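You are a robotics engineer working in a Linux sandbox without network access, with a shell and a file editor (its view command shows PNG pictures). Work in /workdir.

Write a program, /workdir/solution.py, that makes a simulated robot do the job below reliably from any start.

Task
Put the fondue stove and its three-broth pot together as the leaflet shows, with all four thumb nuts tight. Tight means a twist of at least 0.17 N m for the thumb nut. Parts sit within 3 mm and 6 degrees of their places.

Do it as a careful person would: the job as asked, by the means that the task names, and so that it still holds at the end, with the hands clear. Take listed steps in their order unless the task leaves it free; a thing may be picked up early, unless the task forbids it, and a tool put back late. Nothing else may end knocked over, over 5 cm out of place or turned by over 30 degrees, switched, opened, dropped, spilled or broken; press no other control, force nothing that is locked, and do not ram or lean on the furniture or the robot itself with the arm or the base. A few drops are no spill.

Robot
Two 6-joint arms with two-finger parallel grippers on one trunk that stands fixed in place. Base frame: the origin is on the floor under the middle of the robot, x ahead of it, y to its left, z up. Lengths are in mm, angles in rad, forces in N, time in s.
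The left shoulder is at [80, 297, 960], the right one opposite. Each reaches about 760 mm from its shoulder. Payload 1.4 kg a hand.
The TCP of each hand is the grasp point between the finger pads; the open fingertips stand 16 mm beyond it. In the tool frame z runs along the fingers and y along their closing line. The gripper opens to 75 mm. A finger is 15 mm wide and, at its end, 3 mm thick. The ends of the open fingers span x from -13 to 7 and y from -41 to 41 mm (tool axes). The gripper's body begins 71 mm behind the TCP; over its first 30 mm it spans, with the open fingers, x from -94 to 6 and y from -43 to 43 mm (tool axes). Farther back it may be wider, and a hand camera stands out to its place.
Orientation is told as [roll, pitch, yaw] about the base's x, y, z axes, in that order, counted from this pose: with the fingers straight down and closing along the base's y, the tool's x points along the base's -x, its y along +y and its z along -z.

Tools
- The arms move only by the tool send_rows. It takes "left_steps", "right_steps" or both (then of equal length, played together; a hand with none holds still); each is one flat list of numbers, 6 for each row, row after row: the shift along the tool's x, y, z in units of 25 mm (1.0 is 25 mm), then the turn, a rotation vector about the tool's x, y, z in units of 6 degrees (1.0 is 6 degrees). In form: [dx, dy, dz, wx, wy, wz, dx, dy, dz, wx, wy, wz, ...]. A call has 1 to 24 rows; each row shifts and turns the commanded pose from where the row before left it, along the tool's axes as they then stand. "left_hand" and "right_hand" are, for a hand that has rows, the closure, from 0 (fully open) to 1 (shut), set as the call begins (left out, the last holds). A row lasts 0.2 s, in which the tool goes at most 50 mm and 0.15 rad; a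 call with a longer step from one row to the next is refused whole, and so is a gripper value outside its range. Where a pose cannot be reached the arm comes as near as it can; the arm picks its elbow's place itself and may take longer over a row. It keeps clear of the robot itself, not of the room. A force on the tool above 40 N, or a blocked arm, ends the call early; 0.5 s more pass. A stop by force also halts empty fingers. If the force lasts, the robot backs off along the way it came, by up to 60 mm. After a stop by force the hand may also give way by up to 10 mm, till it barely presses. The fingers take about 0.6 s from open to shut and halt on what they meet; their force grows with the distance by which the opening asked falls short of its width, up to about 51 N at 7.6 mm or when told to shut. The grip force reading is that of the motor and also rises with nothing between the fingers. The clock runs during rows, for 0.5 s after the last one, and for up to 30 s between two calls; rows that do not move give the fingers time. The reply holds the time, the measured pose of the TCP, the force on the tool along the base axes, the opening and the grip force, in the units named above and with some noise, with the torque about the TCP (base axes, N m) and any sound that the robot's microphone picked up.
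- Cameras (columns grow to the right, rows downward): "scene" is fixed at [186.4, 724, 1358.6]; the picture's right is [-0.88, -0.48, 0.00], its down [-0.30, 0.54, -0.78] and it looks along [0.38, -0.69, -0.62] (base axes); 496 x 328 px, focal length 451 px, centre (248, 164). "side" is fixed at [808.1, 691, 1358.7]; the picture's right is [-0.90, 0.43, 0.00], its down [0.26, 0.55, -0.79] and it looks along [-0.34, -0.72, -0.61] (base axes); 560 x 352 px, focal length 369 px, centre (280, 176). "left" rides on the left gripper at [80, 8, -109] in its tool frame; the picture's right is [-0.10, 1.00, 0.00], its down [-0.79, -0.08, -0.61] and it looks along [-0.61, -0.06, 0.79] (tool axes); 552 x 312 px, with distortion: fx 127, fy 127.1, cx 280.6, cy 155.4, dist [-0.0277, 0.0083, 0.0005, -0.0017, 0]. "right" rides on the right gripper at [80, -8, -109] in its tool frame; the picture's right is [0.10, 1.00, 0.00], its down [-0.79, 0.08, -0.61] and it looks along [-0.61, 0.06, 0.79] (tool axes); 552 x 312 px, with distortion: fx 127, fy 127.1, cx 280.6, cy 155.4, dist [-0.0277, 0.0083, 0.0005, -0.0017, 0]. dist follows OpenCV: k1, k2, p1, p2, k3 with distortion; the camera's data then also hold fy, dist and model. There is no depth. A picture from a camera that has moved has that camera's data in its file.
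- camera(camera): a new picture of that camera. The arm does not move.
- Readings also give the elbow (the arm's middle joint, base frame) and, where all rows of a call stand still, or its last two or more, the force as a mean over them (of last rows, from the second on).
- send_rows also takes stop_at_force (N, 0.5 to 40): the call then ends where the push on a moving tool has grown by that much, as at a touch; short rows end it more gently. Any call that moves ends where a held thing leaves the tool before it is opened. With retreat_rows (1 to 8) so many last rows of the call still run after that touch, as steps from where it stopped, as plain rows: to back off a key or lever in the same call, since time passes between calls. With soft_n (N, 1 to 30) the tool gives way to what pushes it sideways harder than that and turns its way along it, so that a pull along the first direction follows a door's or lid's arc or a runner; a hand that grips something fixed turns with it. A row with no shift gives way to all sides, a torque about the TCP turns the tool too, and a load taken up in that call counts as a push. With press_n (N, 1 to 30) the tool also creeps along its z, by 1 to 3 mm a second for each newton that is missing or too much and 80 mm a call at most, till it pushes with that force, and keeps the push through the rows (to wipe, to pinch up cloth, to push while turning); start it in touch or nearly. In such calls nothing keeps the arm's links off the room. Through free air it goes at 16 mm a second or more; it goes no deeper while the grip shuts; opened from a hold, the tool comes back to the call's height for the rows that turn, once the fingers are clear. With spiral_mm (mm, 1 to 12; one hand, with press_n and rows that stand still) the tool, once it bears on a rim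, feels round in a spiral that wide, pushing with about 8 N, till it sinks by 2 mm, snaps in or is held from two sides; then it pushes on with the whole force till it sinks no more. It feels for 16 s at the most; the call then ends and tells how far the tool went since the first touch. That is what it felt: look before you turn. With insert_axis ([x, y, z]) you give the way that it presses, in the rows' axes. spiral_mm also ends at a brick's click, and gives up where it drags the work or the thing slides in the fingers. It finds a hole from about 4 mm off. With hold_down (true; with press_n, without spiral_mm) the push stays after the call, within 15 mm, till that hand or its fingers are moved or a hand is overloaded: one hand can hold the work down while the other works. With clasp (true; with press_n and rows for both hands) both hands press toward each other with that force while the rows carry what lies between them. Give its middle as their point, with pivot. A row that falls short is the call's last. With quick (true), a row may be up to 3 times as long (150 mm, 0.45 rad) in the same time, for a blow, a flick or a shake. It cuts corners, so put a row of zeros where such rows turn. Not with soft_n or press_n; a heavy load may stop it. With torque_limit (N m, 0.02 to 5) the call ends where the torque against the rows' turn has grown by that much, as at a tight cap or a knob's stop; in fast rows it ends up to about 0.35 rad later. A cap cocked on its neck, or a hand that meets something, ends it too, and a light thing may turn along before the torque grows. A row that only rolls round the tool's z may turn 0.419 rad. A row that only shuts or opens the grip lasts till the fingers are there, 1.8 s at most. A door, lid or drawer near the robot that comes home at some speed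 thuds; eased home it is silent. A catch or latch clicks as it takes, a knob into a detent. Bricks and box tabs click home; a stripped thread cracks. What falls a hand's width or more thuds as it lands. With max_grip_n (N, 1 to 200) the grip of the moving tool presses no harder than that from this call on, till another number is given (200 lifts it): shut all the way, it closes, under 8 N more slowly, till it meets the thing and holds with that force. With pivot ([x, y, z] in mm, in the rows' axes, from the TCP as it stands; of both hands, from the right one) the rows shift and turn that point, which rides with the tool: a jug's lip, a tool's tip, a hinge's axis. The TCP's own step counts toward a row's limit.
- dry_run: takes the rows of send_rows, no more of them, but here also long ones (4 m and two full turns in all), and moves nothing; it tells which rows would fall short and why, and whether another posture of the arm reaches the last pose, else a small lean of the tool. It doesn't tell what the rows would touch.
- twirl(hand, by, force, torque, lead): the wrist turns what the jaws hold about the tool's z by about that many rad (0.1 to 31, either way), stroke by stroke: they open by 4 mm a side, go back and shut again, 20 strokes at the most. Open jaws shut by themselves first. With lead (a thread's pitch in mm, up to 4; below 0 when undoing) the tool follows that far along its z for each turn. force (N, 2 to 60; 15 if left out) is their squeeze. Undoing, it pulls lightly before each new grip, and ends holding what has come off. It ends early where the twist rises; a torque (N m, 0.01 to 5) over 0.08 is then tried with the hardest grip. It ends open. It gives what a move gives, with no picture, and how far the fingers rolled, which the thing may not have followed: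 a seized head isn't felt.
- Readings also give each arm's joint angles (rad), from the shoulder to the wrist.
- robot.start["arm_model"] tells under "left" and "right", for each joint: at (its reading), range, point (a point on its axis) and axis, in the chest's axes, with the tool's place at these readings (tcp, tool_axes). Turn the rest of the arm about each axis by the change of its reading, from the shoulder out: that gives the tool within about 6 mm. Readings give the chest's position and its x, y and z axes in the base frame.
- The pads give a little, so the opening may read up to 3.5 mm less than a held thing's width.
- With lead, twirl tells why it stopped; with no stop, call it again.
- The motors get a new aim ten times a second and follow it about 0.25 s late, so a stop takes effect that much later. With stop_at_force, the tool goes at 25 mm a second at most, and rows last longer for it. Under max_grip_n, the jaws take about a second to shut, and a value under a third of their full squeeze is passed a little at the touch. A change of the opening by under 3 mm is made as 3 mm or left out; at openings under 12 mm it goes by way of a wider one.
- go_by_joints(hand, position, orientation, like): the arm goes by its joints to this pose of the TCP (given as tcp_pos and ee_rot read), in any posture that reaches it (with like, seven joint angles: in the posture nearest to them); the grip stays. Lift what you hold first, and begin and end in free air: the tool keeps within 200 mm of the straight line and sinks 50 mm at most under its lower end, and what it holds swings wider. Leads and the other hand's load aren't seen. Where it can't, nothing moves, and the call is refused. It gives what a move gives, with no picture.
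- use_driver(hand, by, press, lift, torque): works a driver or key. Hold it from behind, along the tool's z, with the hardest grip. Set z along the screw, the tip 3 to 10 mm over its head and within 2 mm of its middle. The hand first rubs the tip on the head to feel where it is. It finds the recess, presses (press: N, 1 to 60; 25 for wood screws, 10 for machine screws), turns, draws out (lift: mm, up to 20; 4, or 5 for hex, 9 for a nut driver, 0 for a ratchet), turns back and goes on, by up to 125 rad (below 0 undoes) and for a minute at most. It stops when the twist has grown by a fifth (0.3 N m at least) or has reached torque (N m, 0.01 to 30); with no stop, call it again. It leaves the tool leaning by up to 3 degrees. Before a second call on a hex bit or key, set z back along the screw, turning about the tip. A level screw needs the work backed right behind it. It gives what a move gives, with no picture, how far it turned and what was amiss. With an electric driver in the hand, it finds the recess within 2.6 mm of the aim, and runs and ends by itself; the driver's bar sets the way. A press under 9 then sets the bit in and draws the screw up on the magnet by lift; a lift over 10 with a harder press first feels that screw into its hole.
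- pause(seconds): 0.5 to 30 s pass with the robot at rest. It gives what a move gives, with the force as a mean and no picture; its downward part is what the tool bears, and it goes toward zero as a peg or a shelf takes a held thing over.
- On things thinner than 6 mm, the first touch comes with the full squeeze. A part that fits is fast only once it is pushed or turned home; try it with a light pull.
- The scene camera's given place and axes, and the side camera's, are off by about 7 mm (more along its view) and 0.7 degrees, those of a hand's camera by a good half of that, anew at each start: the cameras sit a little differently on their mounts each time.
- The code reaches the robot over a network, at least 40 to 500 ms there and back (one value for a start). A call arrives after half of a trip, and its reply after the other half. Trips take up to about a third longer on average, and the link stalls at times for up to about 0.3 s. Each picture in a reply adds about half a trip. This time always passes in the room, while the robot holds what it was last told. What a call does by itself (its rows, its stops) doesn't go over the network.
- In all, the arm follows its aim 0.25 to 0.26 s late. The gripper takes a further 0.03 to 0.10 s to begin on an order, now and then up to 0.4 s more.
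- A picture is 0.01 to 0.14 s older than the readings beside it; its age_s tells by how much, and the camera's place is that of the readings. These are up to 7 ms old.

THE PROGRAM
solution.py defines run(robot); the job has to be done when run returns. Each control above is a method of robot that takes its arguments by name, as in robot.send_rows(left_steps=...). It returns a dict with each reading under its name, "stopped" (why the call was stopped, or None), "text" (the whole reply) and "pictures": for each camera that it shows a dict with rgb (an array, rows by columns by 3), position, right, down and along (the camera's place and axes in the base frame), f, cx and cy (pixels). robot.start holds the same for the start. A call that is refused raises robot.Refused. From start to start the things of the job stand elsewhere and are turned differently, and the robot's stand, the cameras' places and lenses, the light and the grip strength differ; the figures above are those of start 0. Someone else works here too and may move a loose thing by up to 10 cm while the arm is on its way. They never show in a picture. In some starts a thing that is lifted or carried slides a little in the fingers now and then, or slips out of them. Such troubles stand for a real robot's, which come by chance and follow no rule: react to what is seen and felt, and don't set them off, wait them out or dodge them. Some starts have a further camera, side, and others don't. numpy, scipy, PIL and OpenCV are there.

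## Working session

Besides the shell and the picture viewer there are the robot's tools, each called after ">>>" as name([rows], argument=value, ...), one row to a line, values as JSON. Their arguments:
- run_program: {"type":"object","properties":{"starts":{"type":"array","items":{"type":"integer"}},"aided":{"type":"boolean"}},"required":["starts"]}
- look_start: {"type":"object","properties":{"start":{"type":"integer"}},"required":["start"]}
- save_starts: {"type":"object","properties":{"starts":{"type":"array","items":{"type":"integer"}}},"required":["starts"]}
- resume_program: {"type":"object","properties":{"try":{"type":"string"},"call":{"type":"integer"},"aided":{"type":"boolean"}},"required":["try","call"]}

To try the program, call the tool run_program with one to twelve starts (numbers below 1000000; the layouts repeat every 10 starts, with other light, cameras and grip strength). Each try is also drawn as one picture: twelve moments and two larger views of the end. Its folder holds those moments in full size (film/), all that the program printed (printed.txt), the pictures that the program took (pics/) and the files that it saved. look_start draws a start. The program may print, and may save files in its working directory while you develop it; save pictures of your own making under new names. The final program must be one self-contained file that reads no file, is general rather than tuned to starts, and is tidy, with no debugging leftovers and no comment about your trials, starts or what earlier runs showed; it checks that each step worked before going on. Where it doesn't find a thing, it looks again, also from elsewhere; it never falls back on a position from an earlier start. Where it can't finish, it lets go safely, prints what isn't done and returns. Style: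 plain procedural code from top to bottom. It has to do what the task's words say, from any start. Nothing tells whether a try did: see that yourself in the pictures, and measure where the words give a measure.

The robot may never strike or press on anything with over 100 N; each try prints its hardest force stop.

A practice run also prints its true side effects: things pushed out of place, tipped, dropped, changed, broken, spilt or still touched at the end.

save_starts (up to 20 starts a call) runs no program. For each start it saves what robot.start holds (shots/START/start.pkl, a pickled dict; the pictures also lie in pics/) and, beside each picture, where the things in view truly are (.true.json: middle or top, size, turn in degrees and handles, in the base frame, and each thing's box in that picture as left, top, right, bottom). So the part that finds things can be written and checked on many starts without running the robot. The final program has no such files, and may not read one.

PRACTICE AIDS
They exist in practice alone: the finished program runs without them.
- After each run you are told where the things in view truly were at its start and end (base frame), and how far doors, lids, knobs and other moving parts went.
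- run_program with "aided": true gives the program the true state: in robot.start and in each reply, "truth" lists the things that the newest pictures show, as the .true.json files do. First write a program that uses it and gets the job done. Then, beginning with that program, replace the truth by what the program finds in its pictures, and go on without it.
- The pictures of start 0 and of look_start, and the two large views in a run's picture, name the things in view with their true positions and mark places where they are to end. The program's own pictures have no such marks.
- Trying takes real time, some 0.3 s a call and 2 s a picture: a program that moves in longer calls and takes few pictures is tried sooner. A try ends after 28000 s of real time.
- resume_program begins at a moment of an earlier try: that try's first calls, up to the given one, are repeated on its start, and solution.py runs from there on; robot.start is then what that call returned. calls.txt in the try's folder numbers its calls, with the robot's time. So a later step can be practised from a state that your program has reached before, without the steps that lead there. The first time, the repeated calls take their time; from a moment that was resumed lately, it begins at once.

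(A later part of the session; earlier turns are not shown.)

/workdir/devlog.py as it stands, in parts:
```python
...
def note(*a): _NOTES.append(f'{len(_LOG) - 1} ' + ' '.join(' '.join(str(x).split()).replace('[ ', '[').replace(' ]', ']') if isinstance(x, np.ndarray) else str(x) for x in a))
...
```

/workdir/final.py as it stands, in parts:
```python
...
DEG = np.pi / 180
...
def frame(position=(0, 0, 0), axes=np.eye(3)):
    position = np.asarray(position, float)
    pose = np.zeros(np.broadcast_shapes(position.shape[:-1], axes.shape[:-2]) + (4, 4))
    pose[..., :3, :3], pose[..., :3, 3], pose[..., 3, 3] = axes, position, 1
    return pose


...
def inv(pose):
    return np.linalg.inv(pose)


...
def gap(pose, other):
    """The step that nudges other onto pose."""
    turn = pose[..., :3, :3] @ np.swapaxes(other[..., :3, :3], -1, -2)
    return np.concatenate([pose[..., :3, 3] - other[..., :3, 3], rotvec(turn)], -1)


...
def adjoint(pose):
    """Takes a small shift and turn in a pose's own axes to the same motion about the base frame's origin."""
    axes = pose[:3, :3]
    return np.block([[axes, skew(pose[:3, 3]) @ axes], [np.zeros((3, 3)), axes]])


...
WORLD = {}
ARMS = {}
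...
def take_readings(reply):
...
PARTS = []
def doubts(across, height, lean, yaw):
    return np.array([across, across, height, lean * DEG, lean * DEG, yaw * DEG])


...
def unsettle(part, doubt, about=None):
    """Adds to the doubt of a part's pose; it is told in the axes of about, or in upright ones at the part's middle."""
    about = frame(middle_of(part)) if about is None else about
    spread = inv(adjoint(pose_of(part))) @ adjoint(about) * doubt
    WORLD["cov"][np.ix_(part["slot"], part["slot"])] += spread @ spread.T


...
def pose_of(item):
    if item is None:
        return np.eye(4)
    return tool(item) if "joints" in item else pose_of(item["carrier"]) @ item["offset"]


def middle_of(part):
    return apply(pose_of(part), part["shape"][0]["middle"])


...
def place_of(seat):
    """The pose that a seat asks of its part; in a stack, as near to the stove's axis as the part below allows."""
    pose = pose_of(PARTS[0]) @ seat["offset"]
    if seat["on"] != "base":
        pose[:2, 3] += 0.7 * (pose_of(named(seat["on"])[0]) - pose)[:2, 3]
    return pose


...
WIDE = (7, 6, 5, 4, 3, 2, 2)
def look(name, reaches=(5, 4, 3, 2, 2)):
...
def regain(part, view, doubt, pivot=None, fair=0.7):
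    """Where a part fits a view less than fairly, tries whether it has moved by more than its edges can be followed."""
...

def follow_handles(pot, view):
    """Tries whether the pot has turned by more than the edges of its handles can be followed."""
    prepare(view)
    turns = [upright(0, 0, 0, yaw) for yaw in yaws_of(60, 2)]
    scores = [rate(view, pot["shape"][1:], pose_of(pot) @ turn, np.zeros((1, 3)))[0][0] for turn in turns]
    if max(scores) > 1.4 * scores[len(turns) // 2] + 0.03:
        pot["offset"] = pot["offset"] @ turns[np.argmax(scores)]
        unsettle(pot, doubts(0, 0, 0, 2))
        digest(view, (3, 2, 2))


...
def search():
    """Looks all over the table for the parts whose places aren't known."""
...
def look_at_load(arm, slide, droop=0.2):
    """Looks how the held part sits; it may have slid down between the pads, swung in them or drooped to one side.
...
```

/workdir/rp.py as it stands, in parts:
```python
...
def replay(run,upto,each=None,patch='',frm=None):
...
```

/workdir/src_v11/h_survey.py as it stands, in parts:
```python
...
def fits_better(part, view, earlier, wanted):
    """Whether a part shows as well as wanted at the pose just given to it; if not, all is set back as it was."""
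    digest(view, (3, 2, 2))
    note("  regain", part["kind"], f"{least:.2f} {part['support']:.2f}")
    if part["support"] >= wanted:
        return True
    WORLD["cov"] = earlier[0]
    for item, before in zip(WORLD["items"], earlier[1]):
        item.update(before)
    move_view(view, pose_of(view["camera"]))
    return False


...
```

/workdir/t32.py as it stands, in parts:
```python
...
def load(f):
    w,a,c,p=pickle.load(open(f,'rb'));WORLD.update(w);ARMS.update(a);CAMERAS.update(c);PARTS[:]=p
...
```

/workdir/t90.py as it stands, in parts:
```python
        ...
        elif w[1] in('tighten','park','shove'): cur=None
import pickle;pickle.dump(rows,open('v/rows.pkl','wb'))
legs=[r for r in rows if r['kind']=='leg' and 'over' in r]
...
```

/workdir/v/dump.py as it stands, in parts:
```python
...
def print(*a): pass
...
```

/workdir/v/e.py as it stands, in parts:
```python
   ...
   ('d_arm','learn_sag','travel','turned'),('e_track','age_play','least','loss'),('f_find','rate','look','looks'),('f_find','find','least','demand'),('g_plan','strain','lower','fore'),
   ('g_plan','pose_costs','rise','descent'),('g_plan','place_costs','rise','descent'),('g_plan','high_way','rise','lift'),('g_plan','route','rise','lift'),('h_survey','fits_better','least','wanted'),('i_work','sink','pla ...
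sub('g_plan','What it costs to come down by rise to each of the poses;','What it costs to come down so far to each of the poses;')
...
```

```bash
cd /workdir; cat mk.sh; cat ed.py; cat > t91.py <<'E'
# blind leg views: believed rod place (in the arm's reading frame) under several rules
exec(open('rp.py').read())
import copy
def src_of(f,a,b):
    s=open('src/'+f+'.py').read();return s[s.index('def '+a+'('):s.index('def '+b+'(')]
NEW=src_of('h_survey','memo','follow_handles').replace('    note("  regain", part["kind"], f"{least:.2f} {part[\'support\']:.2f}")\n','')
def case(run,n_over):
    replay(run,n_over)
    exec(NEW,globals())
    L=R.L;arm=next(a for a in ARMS.values() if a['load']);seat=next(s for s in WORLD['seats'] if not s['done']);base=PARTS[0];leg=arm['load']
    cams=[k for k in range(n_over,n_over+60) if L[k][0]=='camera'][:4]
    items=WORLD['items'];keep=(WORLD['cov'].copy(),[copy.copy(dict(i)) for i in items]);keep[1][:]=[{k:(v.copy() if isinstance(v,np.ndarray) else v) for k,v in d.items()} for d in keep[1]]
    # the doubt of 3 was already added before the call: take it out again
    print(run,n_over,cams)
    for label,scale,gain in (('old',1,0.12),('noreg',1,9),('small',0.25,9),('small+.3',0.25,0.3),('none',0,9)):
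        WORLD['cov']=keep[0].copy()
        for i,d in zip(items,keep[1]): i.update({k:(v.copy() if isinstance(v,np.ndarray) else v) for k,v in d.items()})
        sp=inv(adjoint(pose_of(base)))@adjoint(frame(middle_of(base)))*doubts(3,0,0,1.2);WORLD['cov'][np.ix_(base['slot'],base['slot'])]-=sp@sp.T
        out=[];b0=pose_of(base)
        for j,(k,doubt) in enumerate(zip(cams,(3,1,1,1.5))):
            take_readings(L[k-1][2] if L[k-1][0]!='camera' else WORLD['reply']);R.n=k-1;R.upto=10**6
            unsettle(base,doubts(doubt,0,0,doubt/2.5)*(scale if j<2 else 1))
            if j: view=look_at_load(arm,min(doubt/2,1.5))
            else: view=look(arm['name'],WIDE)
            s0=base['support']
            if gain<9:
                globals()['GAIN']=gain;exec(NEW.replace('+ 0.12)','+ GAIN)'),globals());regain(base,view,doubts(5,0,0,3))
            g=gap(pose_of(leg),place_of(seat));d=gap(pose_of(base),b0)
            out.append(f"{s0:.2f}>{base['support']:.2f}/{base['shown']:.0f} off({g[0]:.1f},{g[1]:.1f},{g[2]-101:.0f}) yaw{d[5]/DEG:.1f}")
        print(f'  {label:9}',' | '.join(out),flush=True)
rows=pickle.load(open('v/rows.pkl','rb'));todo=[]
for r in rows:
    if r['kind']=='leg' and 'base' in r and r['base'][1]<46:
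        n=next(int(l.split()[0]) for l in open(f"runs/{r['run']}/notes.txt") if l.split()[1:3]==['over','leg'] and int(l.split()[0])>int(r['n']))
        todo.append((r['run'],n,len(r['probe']),r.get('trouble')))
for t in todo[int(sys.argv[1])::2]:
    print('##',t)
    try: case(*t[:2])
    except Exception as e: print('failed',repr(e))
E
export OMP_NUM_THREADS=1 OPENBLAS_NUM_THREADS=1; (timeout 500 python t91.py 0 > v/t91a.txt 2>&1 &); (timeout 500 python t91.py 1 > v/t91b.txt 2>&1 &) ; cat > t92.py <<'E'
import pickle,numpy as np
np.set_printoptions(precision=1,suppress=True,linewidth=170)
rows=[r for r in pickle.load(open('v/rows.pkl','rb')) if r['kind']=='nut' and r['probe']]
print(len(rows),'nuts; probes',np.bincount([len(r['probe']) for r in rows]))
ok=[r for r in rows if 'trouble' not in r]
P=np.array([r['probe'][-1][1] for r in ok]);k=np.array([r['probe'][-1][0]=='probe' for r in ok])
for nm,Q in(('probe',P[k]),('spiral',P[~k])):
    print(nm,len(Q),'lat',np.percentile(np.hypot(Q[:,0],Q[:,1]),[50,80,90,95,100]),'z',np.percentile(Q[:,2],[0,10,50,80,90,95,100]),'tilt',np.percentile(np.hypot(Q[:,3],Q[:,4]),[50,90,100]))
print('first probes that were not in')
Q=np.array([r['probe'][0][1] for r in rows if len(r['probe'])>1]);print(np.sort(Q[:,2]))
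for r in rows:
    if 'trouble' in r: print(r['run'],r['n'],r['tilt'],[(p[0],p[1],p[2]) for p in r['probe']][-2:],r['lower'],r['left'],r['trouble'][:50])
E
python t92.py
```

```text
# mk.sh [run file] [state file to resume from]
cd /workdir; cat src/*.py ${1:-z_run.py} devlog.py > solution.py
if [ -n "$2" ]; then python - "$2" <<'PY'
import sys,base64,zlib,re
f=sys.argv[1];s=open('solution.py').read()
open('solution.py','w').write(s.replace('#STATE',"_BASE = %s; _STATE = %r"%(re.search(r'state_(\d+)',f)[1],base64.b64encode(zlib.compress(open(f,'rb').read())).decode())))
PY
fi
python -m pyflakes solution.py 2>/dev/null | grep -v redefinition | head; python -c "import solution"
def sub(f, a, b):
    f='src/'+f+'.py' if '.' not in f else f
    s = open(f).read(); assert s.count(a) == 1, (f, a, s.count(a)); open(f, 'w').write(s.replace(a, b))
def between(f, start, end, new):
    f='src/'+f+'.py' if '.' not in f else f
    s = open(f).read(); i = s.index(start); j = s.index(end, i) if end else len(s); open(f, 'w').write(s[:i] + new + s[j:])
189 nuts; probes [  0 125  61   0   2   0   0   0   0   0   0   0   0   1]
probe 117 lat [1.2 1.8 2.2 2.6 4. ] z [-5.4 -5.  -4.5 -4.2 -4.  -3.8 -2.7] tilt [0.9 1.5 2.5]
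spiral 53 lat [1.1 2.3 3.4 4.8 5.8] z [-5.5 -4.7 -4.1 -3.7 -3.5 -3.3 -2.6] tilt [1.  2.3 4.1]
first probes that were not in
[-2.5 -2.3 -2.  -1.9 -1.8 -1.7 -1.6 -1.6 -1.5 -1.4 -1.4 -1.3 -1.2 -1.1 -1.1 -1.  -1.  -1.  -0.9 -0.8 -0.7 -0.7 -0.7 -0.7 -0.5 -0.5 -0.4 -0.4 -0.3 -0.3 -0.2 -0.2 -0.1
 -0.1 -0.1 -0.   0.   0.   0.   0.1  0.1  0.1  0.1  0.2  0.2  0.2  0.3  0.4  0.4  0.4  0.5  0.6  0.7  0.7  0.8  0.9  0.9  0.9  0.9  1.   1.1  1.3  1.7  4.3]
022_start71 1040 45 [('probe', array([ 1.4, -1. ,  0.1,  0. ,  0.4,  0.3]), '0.71/23'), ('spiral', array([  0.8,  -1.5, -11.7,  -1.1,   1.3,   1.3]), '0.65/16')] [] ('0.77/43', array([-0.9,  0.8, -3.7, -0. , -0.1,  1.2])) 1075 TROUBLE the nut doesn't sit in its place 
022_start71 1075 35 [('probe', array([-0.2, -0.1, -5.5, -0.9,  1. , -0.3]), '0.93/25')] [] ('0.84/39', array([-1.8, -0.7, -3. , -0.1, -0.3, -0.4])) 1111 TROUBLE the nut doesn't sit in its place 
022_start71 1111 40 [('probe', array([ 2.8,  1.3,  1.7, -0.7,  0.2, -0.6]), '0.98/21'), ('spiral', array([-1.4, -0.3, -7.9, -0.8, -1.6, -1.3]), '0.95/23')] [] ('0.87/39', array([-1.7, -0.5, -3.7, -0.1, -0.2, -1.4])) 1146 TROUBLE the nut doesn't sit in its place 
022_start71 1146 65 [('probe', array([-0. ,  0.3, -5.2, -0. ,  1.3,  0.5]), '1.00/14')] [] ('0.92/39', array([-0.2, -0.6, -4.3,  0.3, -0.3,  0.9])) 1178 TROUBLE the nut doesn't sit in its place 
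022_start71 1178 70 [('probe', array([-0.5, -0.2, -6.6, -0.2,  1.3, -0.4]), '0.96/12')] [] ('0.93/43', array([-0.6, -0.7, -4.5, -0.5,  0.3, -0.5])) 1211 TROUBLE the nut doesn't sit in its place 
022_start71 1211 55 [('probe', array([ 0.1,  0.8, -7. , -0.6,  1.1, -0.5]), '0.94/17')] [] ('0.93/42', array([-0.9, -0.7, -4.2,  0. , -0.3, -0.4])) 1244 TROUBLE the nut doesn't sit in its place 
022_start71 1244 35 [('probe', array([ 0.5,  0.4, -5.9, -1.4,  1.6, -0.1]), '0.87/25')] [] ('0.95/38', array([-1.5, -1.3, -3.2,  0. , -0.5, -0.1])) 1279 TROUBLE the nut doesn't sit in its place 
024_start101 727 50 [('probe', array([ 2.6,  2.2,  0.8,  0.4, -0.2,  0.3]), '0.85/22'), ('spiral', array([ 0.4, -0.9, -9.2,  0.9, -1.2, -0.2]), '0.88/26')] [] ('0.82/40', array([-1. , -0.6, -4.1, -0.3,  0.3, -0. ])) 764 TROUBLE the nut doesn't sit in its place 
024_start101 835 50 [('probe', array([ 3.7,  2.4,  0.7, -0.2,  0.2,  0.2]), '0.80/23'), ('spiral', array([ 0. , -0.2, -9.5,  0.7, -1.3, -0. ]), '0.82/23')] [] ('0.89/36', array([ 2.2,  0.3, -5.7, -5.1, -6. ,  5.1])) 870 TROUBLE the nut doesn't sit in its place 
024_start101 1330 30 [('probe', array([ 0.2, -0.1, -4.6, -0.5,  1.1, -0. ]), '1.00/30')] [] ('0.92/34', array([-2.1, -1.4, -3.2,  0. , -0.3, -0. ])) 1364 TROUBLE the nut doesn't sit in its place 
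024_start106 427 45 [('probe', array([ 2.6,  1.4,  0.9, -0.4,  0.3, -0. ]), '0.89/22'), ('spiral', array([  1.4,   0.7, -10. ,  -0. ,   0.6,   0.3]), '0.92/28')] [] ('0.86/42', array([-1.3, -0.8, -4.1, -0.3,  0. ,  0.4])) 463 TROUBLE the nut doesn't sit in its place 
024_start109 820 30 [('probe', array([-2. ,  2.1, -0.1,  0.7,  1.1,  0.2]), '0.70/33'), ('spiral', array([-2.7,  2.8, -9.8,  0.3,  1. ,  0.2]), '0.64/28')] [] ('0.58/31', array([-7.9, 10.6, -3.7,  8.9, -5.6,  5. ])) 955 TROUBLE the nut doesn't sit in its place 
024_start92 821 65 [('probe', array([ 2. ,  0.3, -0.8,  0.1, -0.1, -0.1]), '0.94/13'), ('spiral', array([ 2.8,  0.7, -9.2,  2.3, -4.8,  1.5]), '0.94/7')] [] ('0.97/29', array([ 0.7, -0.4, -4.4, -0.4,  0.7,  1.6])) 856 TROUBLE the nut doesn't sit in its place 
024_start94 595 50 [('probe', array([ 4.5,  1.4,  1.2,  0.2, -0.2,  0. ]), '0.68/19'), ('spiral', array([ 0.3,  0.4, -9.9, -1.4, -1.4, -0.9]), '0.81/23')] [] ('0.80/40', array([-1.2,  0.3, -3.3,  0.3,  0.1, -1. ])) 647 TROUBLE the nut doesn't sit in its place 
024_start95 681 45 [('probe', array([ 0.1,  0.3, -7.1, -0.7,  1.3, -0.4]), '0.90/25')] [] ('0.94/46', array([-1.6, -0.6, -3.7,  0. , -0.3, -0.4])) 716 TROUBLE the nut doesn't sit in its place 
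025_start115 1058 40 [('probe', array([ 1.4, -0.3, -5.7, -0.1,  0.7, -0.1]), '0.92/24')] [] ('0.95/42', array([-1.9, -0.7, -3.5, -0.3, -0.5, -0.2])) 1091 TROUBLE the nut doesn't sit in its place 
025_start121 1177 45 [('probe', array([ 2.5, -0.5,  0.9, -0.1, -0.3, -0.4]), '0.90/20'), ('spiral', array([-0.3, -0.6, -9.6, -0.9, -0.5, -0.6]), '0.84/24')] [] ('0.98/42', array([-1.2, -0.6, -3.8, -0.1, -0.5, -0.5])) 1212 TROUBLE the nut doesn't sit in its place 
025_start125 1015 45 [('probe', array([ 2.1,  0.7, -2.6,  0.5,  1.5, -0.3]), '0.81/27')] [] ('0.43/29', array([  5. , -10.7,  -0. , -19.1,   3.5, -10.3])) 1054 TROUBLE the nut doesn't sit in its place 
030_start112 481 65 [('probe', array([ 2. , -0.1,  0.4, -0. , -0.6, -0.2]), '0.82/13'), ('spiral', array([ 7.6, -2.2, -5.3, -1.6, -5. , -2. ]), '0.74/9')] [] ('0.95/22', array([ 2.7, -0.5,  3.6,  1.7, -4.8,  1.7])) 516 TROUBLE the nut doesn't sit in its place 
```

```bash
cd /workdir; python pv.py 031_start135 list 1020 1144
```

```text
1020 1897.2 R [494 -95 870] c-47 t26; 1025 1910.2 R [494 -95 869] c-47 t26; 1030 1922.9 R [494 -95 868] c-47 t26; 1035 1935.7 R [494 -96 867] c-46 t26; 1040 1948.6 R [494 -95 868] c-47 t26; 1045 1960.9 R [493 -97 868] c-47 t26; 1051 1976.5 R [494 -94 869] c-47 t26; 1056 1986.7 R [ 495 -103  871] c61 t27; 1062 1996.6 R [ 497 -101  870] c62 t28; 1070 2010.0 R [ 495 -102  909] c62 t27; 1072 2016.3 R [418 228 807] c51 t48; 1075 2020.0 R [425 237 782] c54 t47; 1079 2025.5 R [426 240 775] c54 t48; 1081 2028.0 R [426 240 810] c54 t48; 1084 2038.4 R [ 500 -250  909] c50 t47; 1086 2040.9 R [ 498 -249  893] c50 t47; 1098 2055.2 R [ 500 -247  878] c50 t47; 1102 2060.2 R [ 500 -249  921] c49 t47; 1104 2064.1 R [ 445 -275  917] c31 t2; 1106 2068.8 R [ 432 -217  910] c-18 t2; 1108 2073.4 R [ 442 -276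  911] c30 t3; 1110 2077.8 R [ 433 -217  909] c-18 t2; 1112 2098.0 R [ 550 -275  805] c-75 t2; 1116 2103.1 R [ 552 -276  776] c-75 t3; 1123 2119.8 R [ 553 -276  805] c-62 t3; 1125 2122.7 R [ 551 -278  778] c-61 t4; 1132 2139.4 R [ 548 -279  805] c-75 t4; 1134 2142.7 R [ 556 -276  774] c-83 t3; 
```

```bash
cd /workdir; sleep 100; cat v/t91a.txt v/t91b.txt | cut -c1-210; python pv.py 031_start135 2 3 150,90,420,280 1104 1106 1112 1116 1132 1134
```

```text
## ('022_start70', 247, 1, None)
failed IndexError('pop from empty list')
## ('022_start74', 264, 0, '266 TROUBLE the base has moved ')
failed IndexError('pop from empty list')
## ('022_start74', 369, 1, None)
failed IndexError('pop from empty list')
## ('022_start80', 255, 1, None)
failed IndexError('pop from empty list')
## ('022_start83', 380, 1, None)
failed IndexError('pop from empty list')
## ('024_start94', 362, 0, '364 TROUBLE the base has moved ')
failed IndexError('pop from empty list')
## ('024_start95', 253, 1, None)
failed IndexError('pop from empty list')
## ('025_start114', 372, 1, None)
Trouble with the leg: a part slipped out of the right hand
025_start114 372 [372, 374, 387, 389]
  old       0.55>0.55/44 off(-1.2,1.7,22) yaw-0.4 | 0.48>0.48/58 off(-0.6,0.2,8) yaw-0.2 | 0.66>0.66/80 off(2.2,-0.4,-9) yaw-0.0 | 0.64>0.64/96 off(0.8,-0.2,-43) yaw0.1
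  noreg     0.55>0.55/44 off(-1.2,1.7,22) yaw-0.4 | 0.48>0.48/58 off(-0.6,0.2,8) yaw-0.2 | 0.66>0.66/80 off(2.2,-0.4,-9) yaw-0.0 | 0.64>0.64/96 off(0.8,-0.2,-43) yaw0.1
  small     0.57>0.57/44 off(-0.8,2.1,22) yaw0.0 | 0.53>0.53/58 off(-0.3,0.3,8) yaw0.1 | 0.66>0.66/80 off(2.3,-0.4,-9) yaw0.0 | 0.64>0.64/96 off(0.8,-0.2,-43) yaw0.1
  small+.3  0.57>0.57/44 off(-0.8,2.1,22) yaw0.0 | 0.53>0.53/58 off(-0.3,0.3,8) yaw0.1 | 0.66>0.66/80 off(2.3,-0.4,-9) yaw0.0 | 0.64>0.64/96 off(0.8,-0.2,-43) yaw0.1
  none      0.59>0.59/44 off(-0.8,2.4,22) yaw-0.0 | 0.52>0.52/58 off(-0.5,0.7,8) yaw-0.0 | 0.64>0.64/80 off(2.3,-0.3,-9) yaw0.1 | 0.63>0.63/96 off(0.8,-0.2,-43) yaw0.2
## ('025_start119', 276, 1, None)
025_start119 276 [276, 279, 293, 295]
  old       0.63>0.63/32 off(4.2,7.6,25) yaw-0.0 | 0.68>0.68/64 off(0.8,-0.8,10) yaw-0.0 | 0.65>0.65/81 off(1.9,-0.1,-9) yaw0.1 | 0.71>0.71/97 off(1.3,-0.1,-40) yaw0.4
  noreg     0.63>0.63/32 off(4.2,7.6,25) yaw-0.0 | 0.68>0.68/64 off(0.8,-0.8,10) yaw-0.0 | 0.65>0.65/81 off(1.9,-0.1,-9) yaw0.1 | 0.71>0.71/97 off(1.3,-0.1,-40) yaw0.4
  small     0.65>0.65/32 off(4.6,7.7,25) yaw-0.1 | 0.65>0.65/63 off(0.8,-0.7,10) yaw-0.0 | 0.64>0.64/80 off(2.0,-0.1,-9) yaw0.0 | 0.72>0.72/97 off(1.3,-0.1,-40) yaw0.4
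  small+.3  0.65>0.65/32 off(4.6,7.7,25) yaw-0.1 | 0.65>0.65/63 off(0.8,-0.7,10) yaw-0.0 | 0.64>0.64/80 off(2.0,-0.1,-9) yaw0.0 | 0.72>0.72/97 off(1.3,-0.1,-40) yaw0.4
  none      0.65>0.65/32 off(4.7,7.7,25) yaw-0.0 | 0.61>0.61/63 off(0.7,-0.6,10) yaw-0.0 | 0.64>0.64/80 off(1.9,-0.0,-9) yaw0.0 | 0.72>0.72/97 off(1.3,-0.1,-40) yaw0.4
## ('030_start109', 227, 1, None)
030_start109 227 [227, 229, 243, 245]
  old       0.65>0.65/45 off(2.6,5.3,26) yaw0.4 | 0.78>0.78/79 off(-0.0,-0.4,11) yaw0.3 | 0.77>0.77/89 off(0.9,0.1,-9) yaw0.2 | 0.73>0.73/106 off(0.7,0.2,-43) yaw0.1
  noreg     0.65>0.65/45 off(2.6,5.3,26) yaw0.4 | 0.78>0.78/79 off(-0.0,-0.4,11) yaw0.3 | 0.77>0.77/89 off(0.9,0.1,-9) yaw0.2 | 0.73>0.73/106 off(0.7,0.2,-43) yaw0.1
  small     0.62>0.62/45 off(2.4,5.1,26) yaw0.0 | 0.78>0.78/79 off(-0.2,-0.6,11) yaw0.0 | 0.78>0.78/89 off(0.7,0.0,-9) yaw0.1 | 0.73>0.73/106 off(0.7,0.2,-43) yaw0.1
  small+.3  0.62>0.62/45 off(2.4,5.1,26) yaw0.0 | 0.78>0.78/79 off(-0.2,-0.6,11) yaw0.0 | 0.78>0.78/89 off(0.7,0.0,-9) yaw0.1 | 0.73>0.73/106 off(0.7,0.2,-43) yaw0.1
  none      0.58>0.58/44 off(2.5,5.0,26) yaw-0.0 | 0.73>0.73/79 off(-0.2,-0.7,11) yaw-0.0 | 0.78>0.78/89 off(0.6,-0.0,-9) yaw0.0 | 0.73>0.73/106 off(0.7,0.2,-43) yaw0.1
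## ('030_start73', 336, 1, None)
030_start73 336 [336, 339, 354, 356]
  old       0.43>0.43/24 off(3.7,3.8,24) yaw0.6 | 0.41>0.41/40 off(0.9,-0.7,10) yaw0.8 | 0.39>0.39/53 off(2.8,1.2,-7) yaw1.1 | 0.54>0.54/78 off(2.6,0.9,-39) yaw0.6
  noreg     0.43>0.43/24 off(3.7,3.8,24) yaw0.6 | 0.41>0.41/40 off(0.9,-0.7,10) yaw0.8 | 0.39>0.39/53 off(2.8,1.2,-7) yaw1.1 | 0.54>0.54/78 off(2.6,0.9,-39) yaw0.6
  small     0.44>0.44/24 off(2.5,7.4,24) yaw0.0 | 0.51>0.51/39 off(-1.3,2.9,11) yaw0.0 | 0.38>0.38/52 off(1.4,2.6,-7) yaw0.2 | 0.58>0.58/78 off(2.3,1.2,-39) yaw0.3
  small+.3  0.44>0.44/24 off(2.5,7.4,24) yaw0.0 | 0.51>0.51/39 off(-1.3,2.9,11) yaw0.0 | 0.38>0.38/52 off(1.4,2.6,-7) yaw0.2 | 0.58>0.58/78 off(2.3,1.2,-39) yaw0.3
  none      0.52>0.52/24 off(2.4,7.7,24) yaw-0.0 | 0.39>0.39/38 off(-0.9,3.4,11) yaw-0.0 | 0.44>0.44/51 off(2.7,3.6,-7) yaw0.0 | 0.42>0.42/78 off(2.6,1.6,-39) yaw-0.0
## ('030_start95', 310, 2, None)
030_start95 310 [310, 312, 323, 325]
  old       0.41>0.41/40 off(-3.7,0.9,21) yaw-0.2 | 0.37>0.37/44 off(-0.1,-0.0,10) yaw-0.1 | 0.37>0.37/51 off(3.0,0.5,-2) yaw0.0 | 0.74>0.74/80 off(3.7,0.4,-62) yaw0.1
  noreg     0.41>0.41/40 off(-3.7,0.9,21) yaw-0.2 | 0.37>0.37/44 off(-0.1,-0.0,10) yaw-0.1 | 0.37>0.37/51 off(3.0,0.5,-2) yaw0.0 | 0.74>0.74/80 off(3.7,0.4,-62) yaw0.1
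  small     0.43>0.43/40 off(-3.0,0.8,21) yaw-0.0 | 0.39>0.39/44 off(0.9,0.1,10) yaw-0.0 | 0.53>0.53/49 off(4.0,0.7,-2) yaw0.2 | 0.71>0.71/78 off(4.0,0.3,-62) yaw0.2
  small+.3  0.43>0.43/40 off(-3.0,0.8,21) yaw-0.0 | 0.39>0.39/44 off(0.9,0.1,10) yaw-0.0 | 0.53>0.53/49 off(4.0,0.7,-2) yaw0.2 | 0.71>0.71/78 off(4.0,0.3,-62) yaw0.2
  none      0.46>0.46/39 off(-2.6,0.8,21) yaw-0.0 | 0.43>0.43/44 off(1.2,0.2,10) yaw-0.0 | 0.52>0.52/49 off(4.0,0.6,-2) yaw0.2 | 0.72>0.72/78 off(4.0,0.2,-62) yaw0.2
## ('022_start72', 270, 2, None)
failed IndexError('pop from empty list')
## ('022_start74', 333, 0, '337 TROUBLE the base has moved ')
failed IndexError('pop from empty list')
## ('022_start75', 278, 1, None)
failed IndexError('pop from empty list')
## ('022_start83', 345, 1, None)
failed IndexError('pop from empty list')
## ('024_start100', 265, 1, None)
failed IndexError('pop from empty list')
## ('024_start94', 395, 1, None)
failed IndexError('pop from empty list')
## ('025_start113', 420, 2, None)
025_start113 420 [420, 423, 435, 437]
  old       0.76>0.76/41 off(2.3,-3.6,16) yaw-0.4 | 0.76>0.76/62 off(-1.9,1.5,8) yaw-0.3 | 0.80>0.80/60 off(2.6,-1.6,-0) yaw-0.4 | 0.80>0.80/80 off(2.6,-2.7,-38) yaw-0.3
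  noreg     0.76>0.76/41 off(2.3,-3.6,16) yaw-0.4 | 0.76>0.76/62 off(-1.9,1.5,8) yaw-0.3 | 0.80>0.80/60 off(2.6,-1.6,-0) yaw-0.4 | 0.80>0.80/80 off(2.6,-2.7,-38) yaw-0.3
  small     0.77>0.77/41 off(1.7,-2.8,17) yaw-0.1 | 0.74>0.74/61 off(-1.8,1.5,8) yaw-0.2 | 0.81>0.81/60 off(2.6,-1.6,-0) yaw-0.3 | 0.80>0.80/80 off(2.6,-2.7,-38) yaw-0.2
  small+.3  0.77>0.77/41 off(1.7,-2.8,17) yaw-0.1 | 0.74>0.74/61 off(-1.8,1.5,8) yaw-0.2 | 0.81>0.81/60 off(2.6,-1.6,-0) yaw-0.3 | 0.80>0.80/80 off(2.6,-2.7,-38) yaw-0.2
  none      0.77>0.77/42 off(1.7,-2.6,17) yaw0.0 | 0.74>0.74/61 off(-1.9,1.7,8) yaw-0.0 | 0.78>0.78/60 off(2.5,-1.5,-0) yaw-0.2 | 0.80>0.80/80 off(2.6,-2.7,-38) yaw-0.1
## ('025_start115', 293, 1, None)
Trouble with the leg: the base has moved
025_start115 293 [293, 295, 307, 309]
  old       0.28>0.42/44 off(-0.4,4.8,22) yaw-0.6 | 0.50>0.50/68 off(0.6,-0.1,10) yaw-0.5 | 0.61>0.61/93 off(1.1,-0.0,-8) yaw-0.6 | 0.73>0.73/102 off(1.1,0.2,-40) yaw-0.7
  noreg     0.28>0.28/44 off(1.6,5.4,22) yaw-0.0 | 0.50>0.50/68 off(0.6,-0.1,9) yaw-0.5 | 0.61>0.61/93 off(1.1,-0.1,-8) yaw-0.6 | 0.74>0.74/102 off(1.0,0.2,-40) yaw-0.7
  small     0.28>0.28/44 off(1.6,5.4,22) yaw-0.0 | 0.50>0.50/68 off(0.6,-0.1,9) yaw-0.5 | 0.61>0.61/93 off(1.1,-0.1,-8) yaw-0.6 | 0.74>0.74/102 off(1.0,0.2,-40) yaw-0.7
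  small+.3  0.28>0.28/44 off(1.6,5.4,22) yaw-0.0 | 0.50>0.50/68 off(0.6,-0.1,9) yaw-0.5 | 0.61>0.61/93 off(1.1,-0.1,-8) yaw-0.6 | 0.74>0.74/102 off(1.0,0.2,-40) yaw-0.7
  none      0.28>0.28/44 off(1.6,5.4,22) yaw-0.0 | 0.50>0.50/68 off(0.6,-0.1,9) yaw-0.5 | 0.61>0.61/93 off(1.1,-0.0,-8) yaw-0.6 | 0.74>0.74/102 off(1.0,0.2,-40) yaw-0.7
## ('025_start122', 291, 1, None)
025_start122 291 [291, 294, 306, 308]
  old       0.59>0.59/38 off(5.4,3.4,23) yaw0.5 | 0.73>0.73/65 off(0.1,-0.9,8) yaw0.3 | 0.84>0.84/72 off(1.4,-0.0,-8) yaw0.3 | 0.86>0.86/84 off(1.4,0.4,-42) yaw0.1
  noreg     0.59>0.59/38 off(5.4,3.4,23) yaw0.5 | 0.73>0.73/65 off(0.1,-0.9,8) yaw0.3 | 0.84>0.84/72 off(1.4,-0.0,-8) yaw0.3 | 0.86>0.86/84 off(1.4,0.4,-42) yaw0.1
  small     0.63>0.63/37 off(6.6,3.7,23) yaw0.1 | 0.72>0.72/65 off(0.3,-0.8,8) yaw0.2 | 0.84>0.84/72 off(1.4,-0.0,-8) yaw0.2 | 0.86>0.86/84 off(1.4,0.4,-42) yaw0.1
  small+.3  0.63>0.63/37 off(6.6,3.7,23) yaw0.1 | 0.72>0.72/65 off(0.3,-0.8,8) yaw0.2 | 0.84>0.84/72 off(1.4,-0.0,-8) yaw0.2 | 0.86>0.86/84 off(1.4,0.4,-42) yaw0.1
  none      0.66>0.66/37 off(6.7,3.7,23) yaw0.0 | 0.71>0.71/65 off(0.4,-0.7,8) yaw0.0 | 0.85>0.85/72 off(1.4,-0.0,-8) yaw0.1 | 0.86>0.86/84 off(1.3,0.4,-41) yaw0.1
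## ('030_start114', 305, 1, None)
030_start114 305 [305, 308, 320, 322]
  old       0.51>0.51/35 off(-0.9,2.2,27) yaw0.2 | 0.42>0.42/50 off(-0.2,0.3,9) yaw0.1 | 0.46>0.46/73 off(2.0,0.4,-9) yaw1.1 | 0.66>0.66/90 off(0.8,0.5,-42) yaw0.4
  noreg     0.51>0.51/35 off(-0.9,2.2,27) yaw0.2 | 0.42>0.42/50 off(-0.2,0.3,9) yaw0.1 | 0.46>0.46/73 off(2.0,0.4,-9) yaw1.1 | 0.66>0.66/90 off(0.8,0.5,-42) yaw0.4
  small     0.45>0.45/34 off(-0.5,2.3,27) yaw0.1 | 0.40>0.40/49 off(0.7,0.0,9) yaw0.1 | 0.58>0.58/72 off(2.0,0.3,-9) yaw0.4 | 0.66>0.66/90 off(0.7,0.4,-42) yaw0.3
  small+.3  0.45>0.45/34 off(-0.5,2.3,27) yaw0.1 | 0.40>0.40/49 off(0.7,0.0,9) yaw0.1 | 0.58>0.58/72 off(2.0,0.3,-9) yaw0.4 | 0.66>0.66/90 off(0.7,0.4,-42) yaw0.3
  none      0.55>0.55/34 off(0.1,2.5,27) yaw0.0 | 0.43>0.43/49 off(1.5,0.2,9) yaw0.0 | 0.61>0.61/72 off(2.0,0.2,-9) yaw0.2 | 0.67>0.67/90 off(0.7,0.4,-42) yaw0.3
## ('030_start83', 329, 1, None)
030_start83 329 [329, 333, 347, 349]
  old       0.34>0.34/24 off(5.2,2.5,24) yaw-0.0 | 0.43>0.43/44 off(-1.9,-1.5,8) yaw-0.1 | 0.36>0.36/55 off(1.8,0.9,-8) yaw0.3 | 0.50>0.50/80 off(1.6,0.7,-41) yaw0.0
  noreg     0.34>0.34/24 off(5.2,2.5,24) yaw-0.0 | 0.43>0.43/44 off(-1.9,-1.5,8) yaw-0.1 | 0.36>0.36/55 off(1.8,0.9,-8) yaw0.3 | 0.50>0.50/80 off(1.6,0.7,-41) yaw0.0
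  small     0.34>0.34/24 off(5.2,2.5,24) yaw-0.0 | 0.48>0.48/44 off(-1.6,-1.4,8) yaw-0.0 | 0.35>0.35/55 off(1.3,0.6,-8) yaw-0.0 | 0.49>0.49/80 off(1.5,0.7,-41) yaw-0.0
  small+.3  0.34>0.34/24 off(5.2,2.5,24) yaw-0.0 | 0.48>0.48/44 off(-1.6,-1.4,8) yaw-0.0 | 0.35>0.35/55 off(1.3,0.6,-8) yaw-0.0 | 0.49>0.49/80 off(1.5,0.7,-41) yaw-0.0
  none      0.34>0.34/24 off(5.2,2.5,24) yaw-0.0 | 0.48>0.48/44 off(-1.5,-1.5,8) yaw-0.0 | 0.29>0.29/56 off(1.5,0.5,-8) yaw-0.0 | 0.50>0.50/80 off(1.5,0.7,-41) yaw-0.0
```

View /workdir/v/m.png

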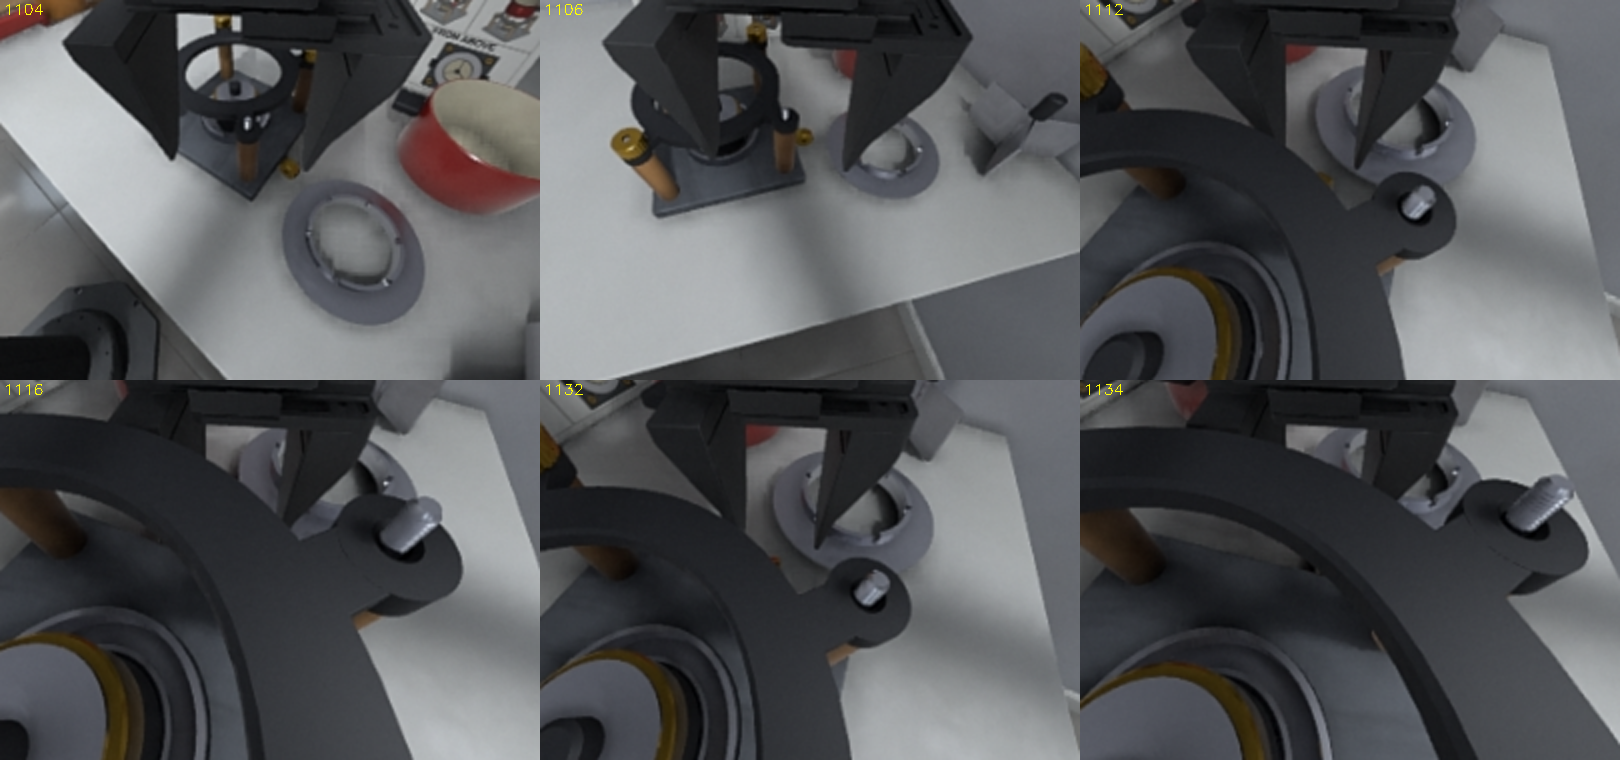

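```bash
cd /workdir; cat > t93.py <<'E'
import glob,re,numpy as np
np.set_printoptions(precision=1,suppress=True,linewidth=170)
runs=sorted(glob.glob('runs/02[1-5]*/notes.txt')+glob.glob('runs/030*/notes.txt'))
def vec(l): return np.array(re.search(r'\[([^\]]*)\]',l)[1].replace(',',' ').split(),float)
rows=[];slips={}
for f in runs:
    cur=None;k=0
    for l in open(f):
        w=l.split()
        if len(w)<3: continue
        if w[1] in('fit','park'):
            k+=1;cur=dict(run=f[5:-10],n=w[0],kind=w[2],tilt=int(w[w.index('tilt')+1]),k=k);rows.append(cur)
        elif cur is None: continue
        elif w[1] in('at','shut','lifted'): cur[w[1]]=vec(l)
        elif w[1]=='TROUBLE':
            cur['trouble']=l.strip()
            if 'slip' in l or 'slid' in l: slips.setdefault(cur['run'],[]).append(cur)
            cur=None
N=[r for r in rows if r['kind']=='nut' and 'lifted' in r]
for key in('at','shut','lifted'):
    A=np.array([r[key] for r in N]);t=np.radians([r['tilt'] for r in N])
    up=-(A[:,2]*np.cos(t)+A[:,0]*np.sin(t))
    print(key,len(A),'up',np.percentile(up,[0,1,5,25,50,75,95,99,100]))
for run,s in slips.items():
    print(run,[(r['kind'],r['k'],r['n'],r['tilt'],r.get('lifted',np.zeros(0))[:3].tolist()) for r in s])
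print(len(runs))
E
python t93.py; python pv.py 031_start135 5 4 235,135,315,205 1075 1079 1081 1098;cp v/m.png v/m1.png; python pv.py 031_start132 list 1478 1500
```

```text
at 299 up [-1.9 -1.1 -0.5  0.2  0.7  1.4  3.   4.   5.2]
shut 299 up [-4.2 -3.4 -2.6 -1.3 -0.6 -0.2  0.5  1.6  1.8]
lifted 299 up [-3.7 -3.3 -2.6 -1.2 -0.6 -0.   1.1  2.   2.6]
021_start50 [('cover', 4, '122', 40, []), ('leg', 8, '241', 60, [-0.0, 0.3, 0.2]), ('ring', 13, '391', 45, [0.4, 0.1, 0.3]), ('pot', 20, '1195', 45, [-0.3, 0.8, 1.7])]
021_start51 [('nut', 14, '829', 30, [0.0, -0.2, 0.2])]
021_start55 [('cup', 3, '93', 35, [-0.9, 0.4, 0.6])]
022_start71 [('nut', 13, '621', 20, []), ('nut', 14, '637', 20, [1.1, -0.1, 1.1])]
022_start77 [('pot', 21, '1280', 50, [-1.0, -4.3, -1.6])]
022_start83 [('nut', 17, '536', 50, [1.0, 0.5, -0.2])]
024_start101 [('dish', 1, '44', 45, []), ('ring', 12, '432', 45, [4.2, -0.3, 2.6]), ('ring', 13, '454', 45, [0.0, 0.2, 0.8]), ('nut', 18, '813', 45, [-0.7, -0.2, 0.8]), ('divider', 28, '1591', 60, [-1.2, -0.8, 0.9])]
024_start109 [('nut', 11, '466', 45, [0.0, 0.3, 0.1])]
024_start112 [('leg', 7, '276', 60, [0.5, -0.3, -1.0])]
024_start95 [('nut', 14, '716', 65, [-1.0, 0.5, 0.0])]
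025_start113 [('nut', 16, '805', 50, [1.5, 0.1, 0.2])]
025_start114 [('dish', 1, '41', 45, [0.4, -0.5, 0.9]), ('cover', 7, '188', 35, [-0.2, 0.4, 0.1]), ('snuffer', 9, '239', 15, [-0.0, -0.3, -0.6]), ('leg', 11, '341', 60, [-1.2, 0.3, 0.5])]
025_start115 [('leg', 10, '353', 55, [1.1, -0.4, -0.7]), ('nut', 15, '502', 45, [0.5, 0.1, -0.6]), ('nut', 17, '710', 45, [0.6, 0.2, 0.3]), ('nut', 18, '729', 45, [0.8, 0.1, 0.4])]
025_start116 [('leg', 7, '204', 50, [-0.0, -0.2, -1.5]), ('nut', 14, '420', 45, [0.3, -0.9, 1.8]), ('nut', 18, '910', 40, [-0.6, -0.1, 1.4]), ('nut', 19, '929', 40, [0.2, 0.0, -0.5])]
025_start117 [('cover', 4, '148', 40, [1.4, 0.2, -1.1]), ('leg', 7, '275', 60, [1.2, 0.0, -2.6]), ('ring', 12, '449', 45, [0.7, 0.2, -0.4]), ('pot', 20, '1323', 50, [0.3, 1.4, -0.1]), ('guard', 23, '1458', 45, [1.2, -0.3, -1.2])]
025_start118 [('tin', 4, '194', 40, [-0.0, 0.3, -0.4])]
025_start119 [('tin', 3, '93', 25, [-0.7, 0.2, -1.2]), ('tin', 4, '111', 35, [1.2, -0.2, 0.5]), ('snuffer', 7, '200', 40, [0.7, -0.0, -0.0]), ('nut', 17, '951', 45, [1.1, -0.1, 0.7])]
025_start120 [('cup', 2, '52', 35, [0.3, 0.2, 1.5]), ('leg', 8, '250', 60, [-0.9, 0.3, 0.5]), ('leg', 10, '306', 40, [-0.5, -0.0, -0.2])]
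025_start121 [('cover', 4, '156', 40, [0.9, -0.0, -0.3]), ('leg', 9, '325', 35, [2.0, -0.3, -1.5]), ('leg', 10, '344', 35, [-0.6, -0.2, -0.4]), ('leg', 11, '362', 35, [-0.3, -0.2, -2.1]), ('leg', 13, '415', 50, [2.1, -0.1, 0.6]), ('ring', 16, '493', 45, [4.8, -1.6, 5.5]), ('nut', 22, '1141', 45, [1.0, -0.5, 0.3])]
025_start122 [('nut', 12, '421', 50, [1.4, -0.3, -0.6]), ('nut', 16, '773', 70, [0.5, 1.0, -0.5]), ('nut', 18, '816', 70, [-0.3, 0.2, -1.1]), ('nut', 22, '1247', 40, [0.2, -0.5, 0.2])]
025_start125 [('nut', 12, '462', 45, [1.8, 0.4, -0.4]), ('nut', 17, '1054', 25, [1.6, 0.5, 2.6]), ('nut', 18, '1074', 25, [-1.6, 0.4, 2.4])]
025_start127 [('leg', 7, '327', 65, [-0.4, 0.3, -0.8]), ('ring', 11, '458', 45, [0.5, 0.3, 0.6]), ('nut', 17, '976', 35, [1.2, -0.2, 1.9])]
030_start101 [('divider', 17, '1306', 60, [0.5, 0.2, 0.1])]
030_start109 [('cup', 2, '55', 20, []), ('pot', 16, '1070', 35, [0.4, 0.7, 0.3])]
030_start112 [('ring', 11, '402', 50, [-0.1, -0.0, 0.3])]
030_start114 [('nut', 15, '956', 40, [])]
030_start50 [('dish', 1, '17', 45, []), ('cup', 3, '69', 40, [])]
030_start71 [('leg', 12, '473', 50, [2.0, -0.1, -1.2]), ('divider', 22, '1425', 60, [-2.1, -0.4, -0.1])]
030_start77 [('tin', 3, '114', 45, []), ('leg', 10, '379', 55, [-0.3, 0.1, 0.1]), ('guard', 24, '1469', 50, [-0.4, -1.7, 2.1])]
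030_start83 [('ring', 16, '537', 50, [0.7, -0.1, -0.3])]
70
1478 2117.9 L [399 213 915] c-38 t4; 1482 2135.4 R [434 156 797] c52 t44; 1484 2137.3 R [440 155 773] c51 t45; 1487 2139.8 R [441 157 758] c51 t46; 1489 2141.5 R [441 157 791] c52 t45; 1494 2151.1 R [534 -72 951] c34 t47; 1496 2153.9 R [ 495 -123  915] c54 t20; 1498 2157.6 R [464 -72 911] c5 t19; 
```

View /workdir/v/m1.png

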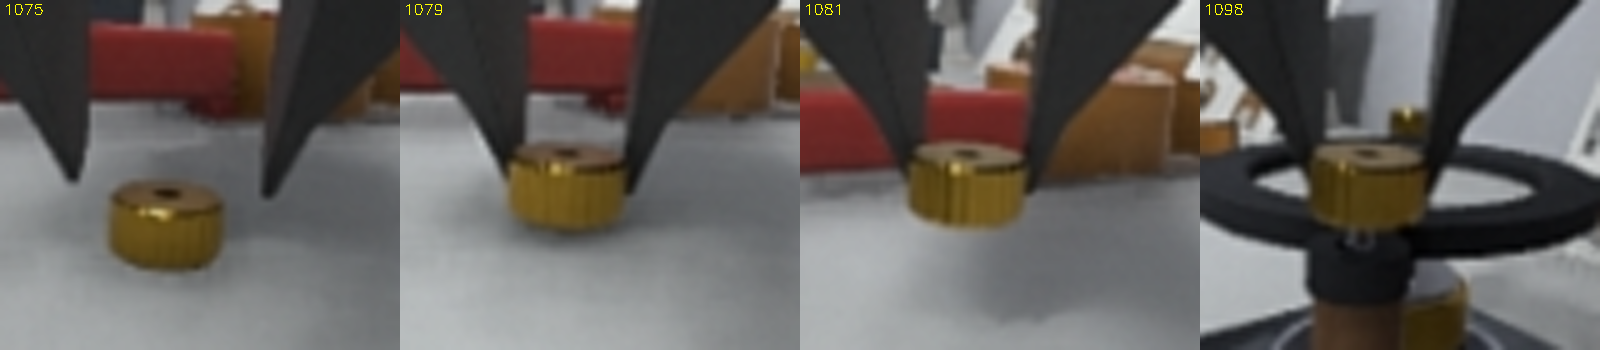

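```bash
cd /workdir; python pv.py 031_start135 list 440 560 | tr ';' '\n' | tr -d '\n' | cut -c1-1500; echo; python pv.py 031_start135 list 640 720;  python pv.py 031_start135 list 850 920
```

```text
440 788.6 L [ 502 -117  926] c-40 t58 442 801.8 L [ 502 -116  848] c-40 t61 445 805.1 L [ 502 -116  835] c-40 t61 449 810.1 L [ 502 -117  878] c-40 t62 454 826.3 R [588 169 848] c40 t67 456 828.3 R [590 168 840] c39 t68 460 833.9 R [591 169 812] c39 t68 462 836.2 R [591 169 847] c39 t68 465 845.9 R [ 503 -238  949] c40 t67 468 849.5 R [ 502 -243  933] c41 t66 480 863.8 R [ 505 -241  912] c41 t64 482 866.6 R [ 503 -239  878] c42 t65 484 869.6 R [ 502 -240  834] c41 t65 490 877.5 R [ 502 -240  874] c41 t65 492 884.0 R [653 -11 805] c-0 t52 494 886.4 R [653 -13 776] c-2 t53 499 892.3 R [653 -14 766] c-1 t53 501 894.6 R [647 -19 792] c-1 t51 503 901.0 R [ 560 -235  900] c-2 t52 507 905.7 R [ 563 -238  891] c-2 t52 520 921.2 R [ 565 -235  872] c-2 t50 530 933.9 R [ 574 -235  916] c-3 t56 532 940.9 R [353  12 812] c30 t48 534 943.6 R [355   9 781] c29 t48 539 950.0 R [352  10 766] c30 t48 541 952.4 R [349   9 799] c30 t47 543 959.5 R [ 629 -102  901] c20 t47 546 962.7 R [ 629 -102  895] c21 t48 556 974.5 R [ 631 -102  882] c21 t47 558 984.3 R [ 630 -103  879] c21 t47 

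640 1140.0 R [625 -93 873] c-8 t47; 649 1158.3 R [627 -94 875] c-8 t48; 658 1175.7 R [624 -93 873] c-8 t47; 667 1193.2 R [625 -93 872] c-8 t47; 676 1210.8 R [623 -93 872] c-8 t47; 685 1227.9 R [622 -92 872] c-8 t47; 694 1245.8 R [623 -92 872] c-7 t47; 703 1263.1 R [623 -92 873] c-7 t47; 712 1280.2 R [623 -91 872] c-8 t47; 
856 1556.8 R [ 631 -223  871] c-38 t47; 865 1577.5 R [ 632 -223  870] c-38 t47; 874 1597.1 R [ 632 -223  869] c-38 t46; 883 1616.8 R [ 632 -225  871] c-38 t47; 892 1636.7 R [ 632 -224  870] c-38 t47; 901 1658.0 R [ 631 -223  871] c-38 t47; 910 1677.5 R [ 633 -234  874] c35 t48; 916 1685.1 R [ 634 -235  872] c41 t47; 
```

```bash
cd /workdir; python pv.py 031_start135 list 730 790; python pv.py 031_start135 list 920 990; python pv.py 031_start135 4 4 225,120,335,230 546 556 558 562 1084 1086 1098 1102
```

```text
730 1316.6 R [622 -90 873] c-7 t47; 735 1325.2 R [627 -97 876] c37 t48; 744 1336.5 R [ 626 -102  870] c50 t47; 752 1346.6 R [ 628 -102  917] c52 t47; 754 1352.5 R [ 370 -157  806] c90 t45; 757 1356.7 R [ 367 -156  771] c90 t45; 760 1360.9 R [ 367 -155  756] c90 t45; 762 1363.5 R [ 366 -156  791] c90 t45; 765 1373.8 R [ 634 -225  899] c-7 t48; 767 1376.2 R [ 632 -229  891] c-8 t47; 778 1389.3 R [ 633 -230  876] c-8 t46; 782 1394.4 R [ 636 -234  920] c-9 t47; 784 1399.0 R [ 633 -242  904] c40 t46; 
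924 1695.5 R [ 634 -234  912] c41 t47; 926 1700.9 R [441 -94 806] c0 t47; 928 1703.5 R [443 -97 778] c-1 t47; 932 1708.2 R [442 -96 764] c-1 t48; 934 1710.6 R [441 -97 799] c-1 t47; 936 1715.1 R [489 -96 901] c-9 t47; 940 1720.1 R [492 -99 894] c-9 t47; 952 1734.6 R [491 -97 878] c-8 t46; 956 1739.8 R [ 494 -102  922] c-9 t46; 958 1745.0 R [ 501 -105  903] c70 t27; 964 1756.7 R [494 -97 867] c-47 t26; 970 1770.4 R [494 -95 868] c-47 t26; 975 1783.4 R [495 -97 868] c-47 t26; 980 1796.3 R [494 -94 869] c-47 t26; 985 1809.1 R [494 -94 869] c-47 t26; 990 1821.5 R [495 -94 869] c-47 t26; 
```

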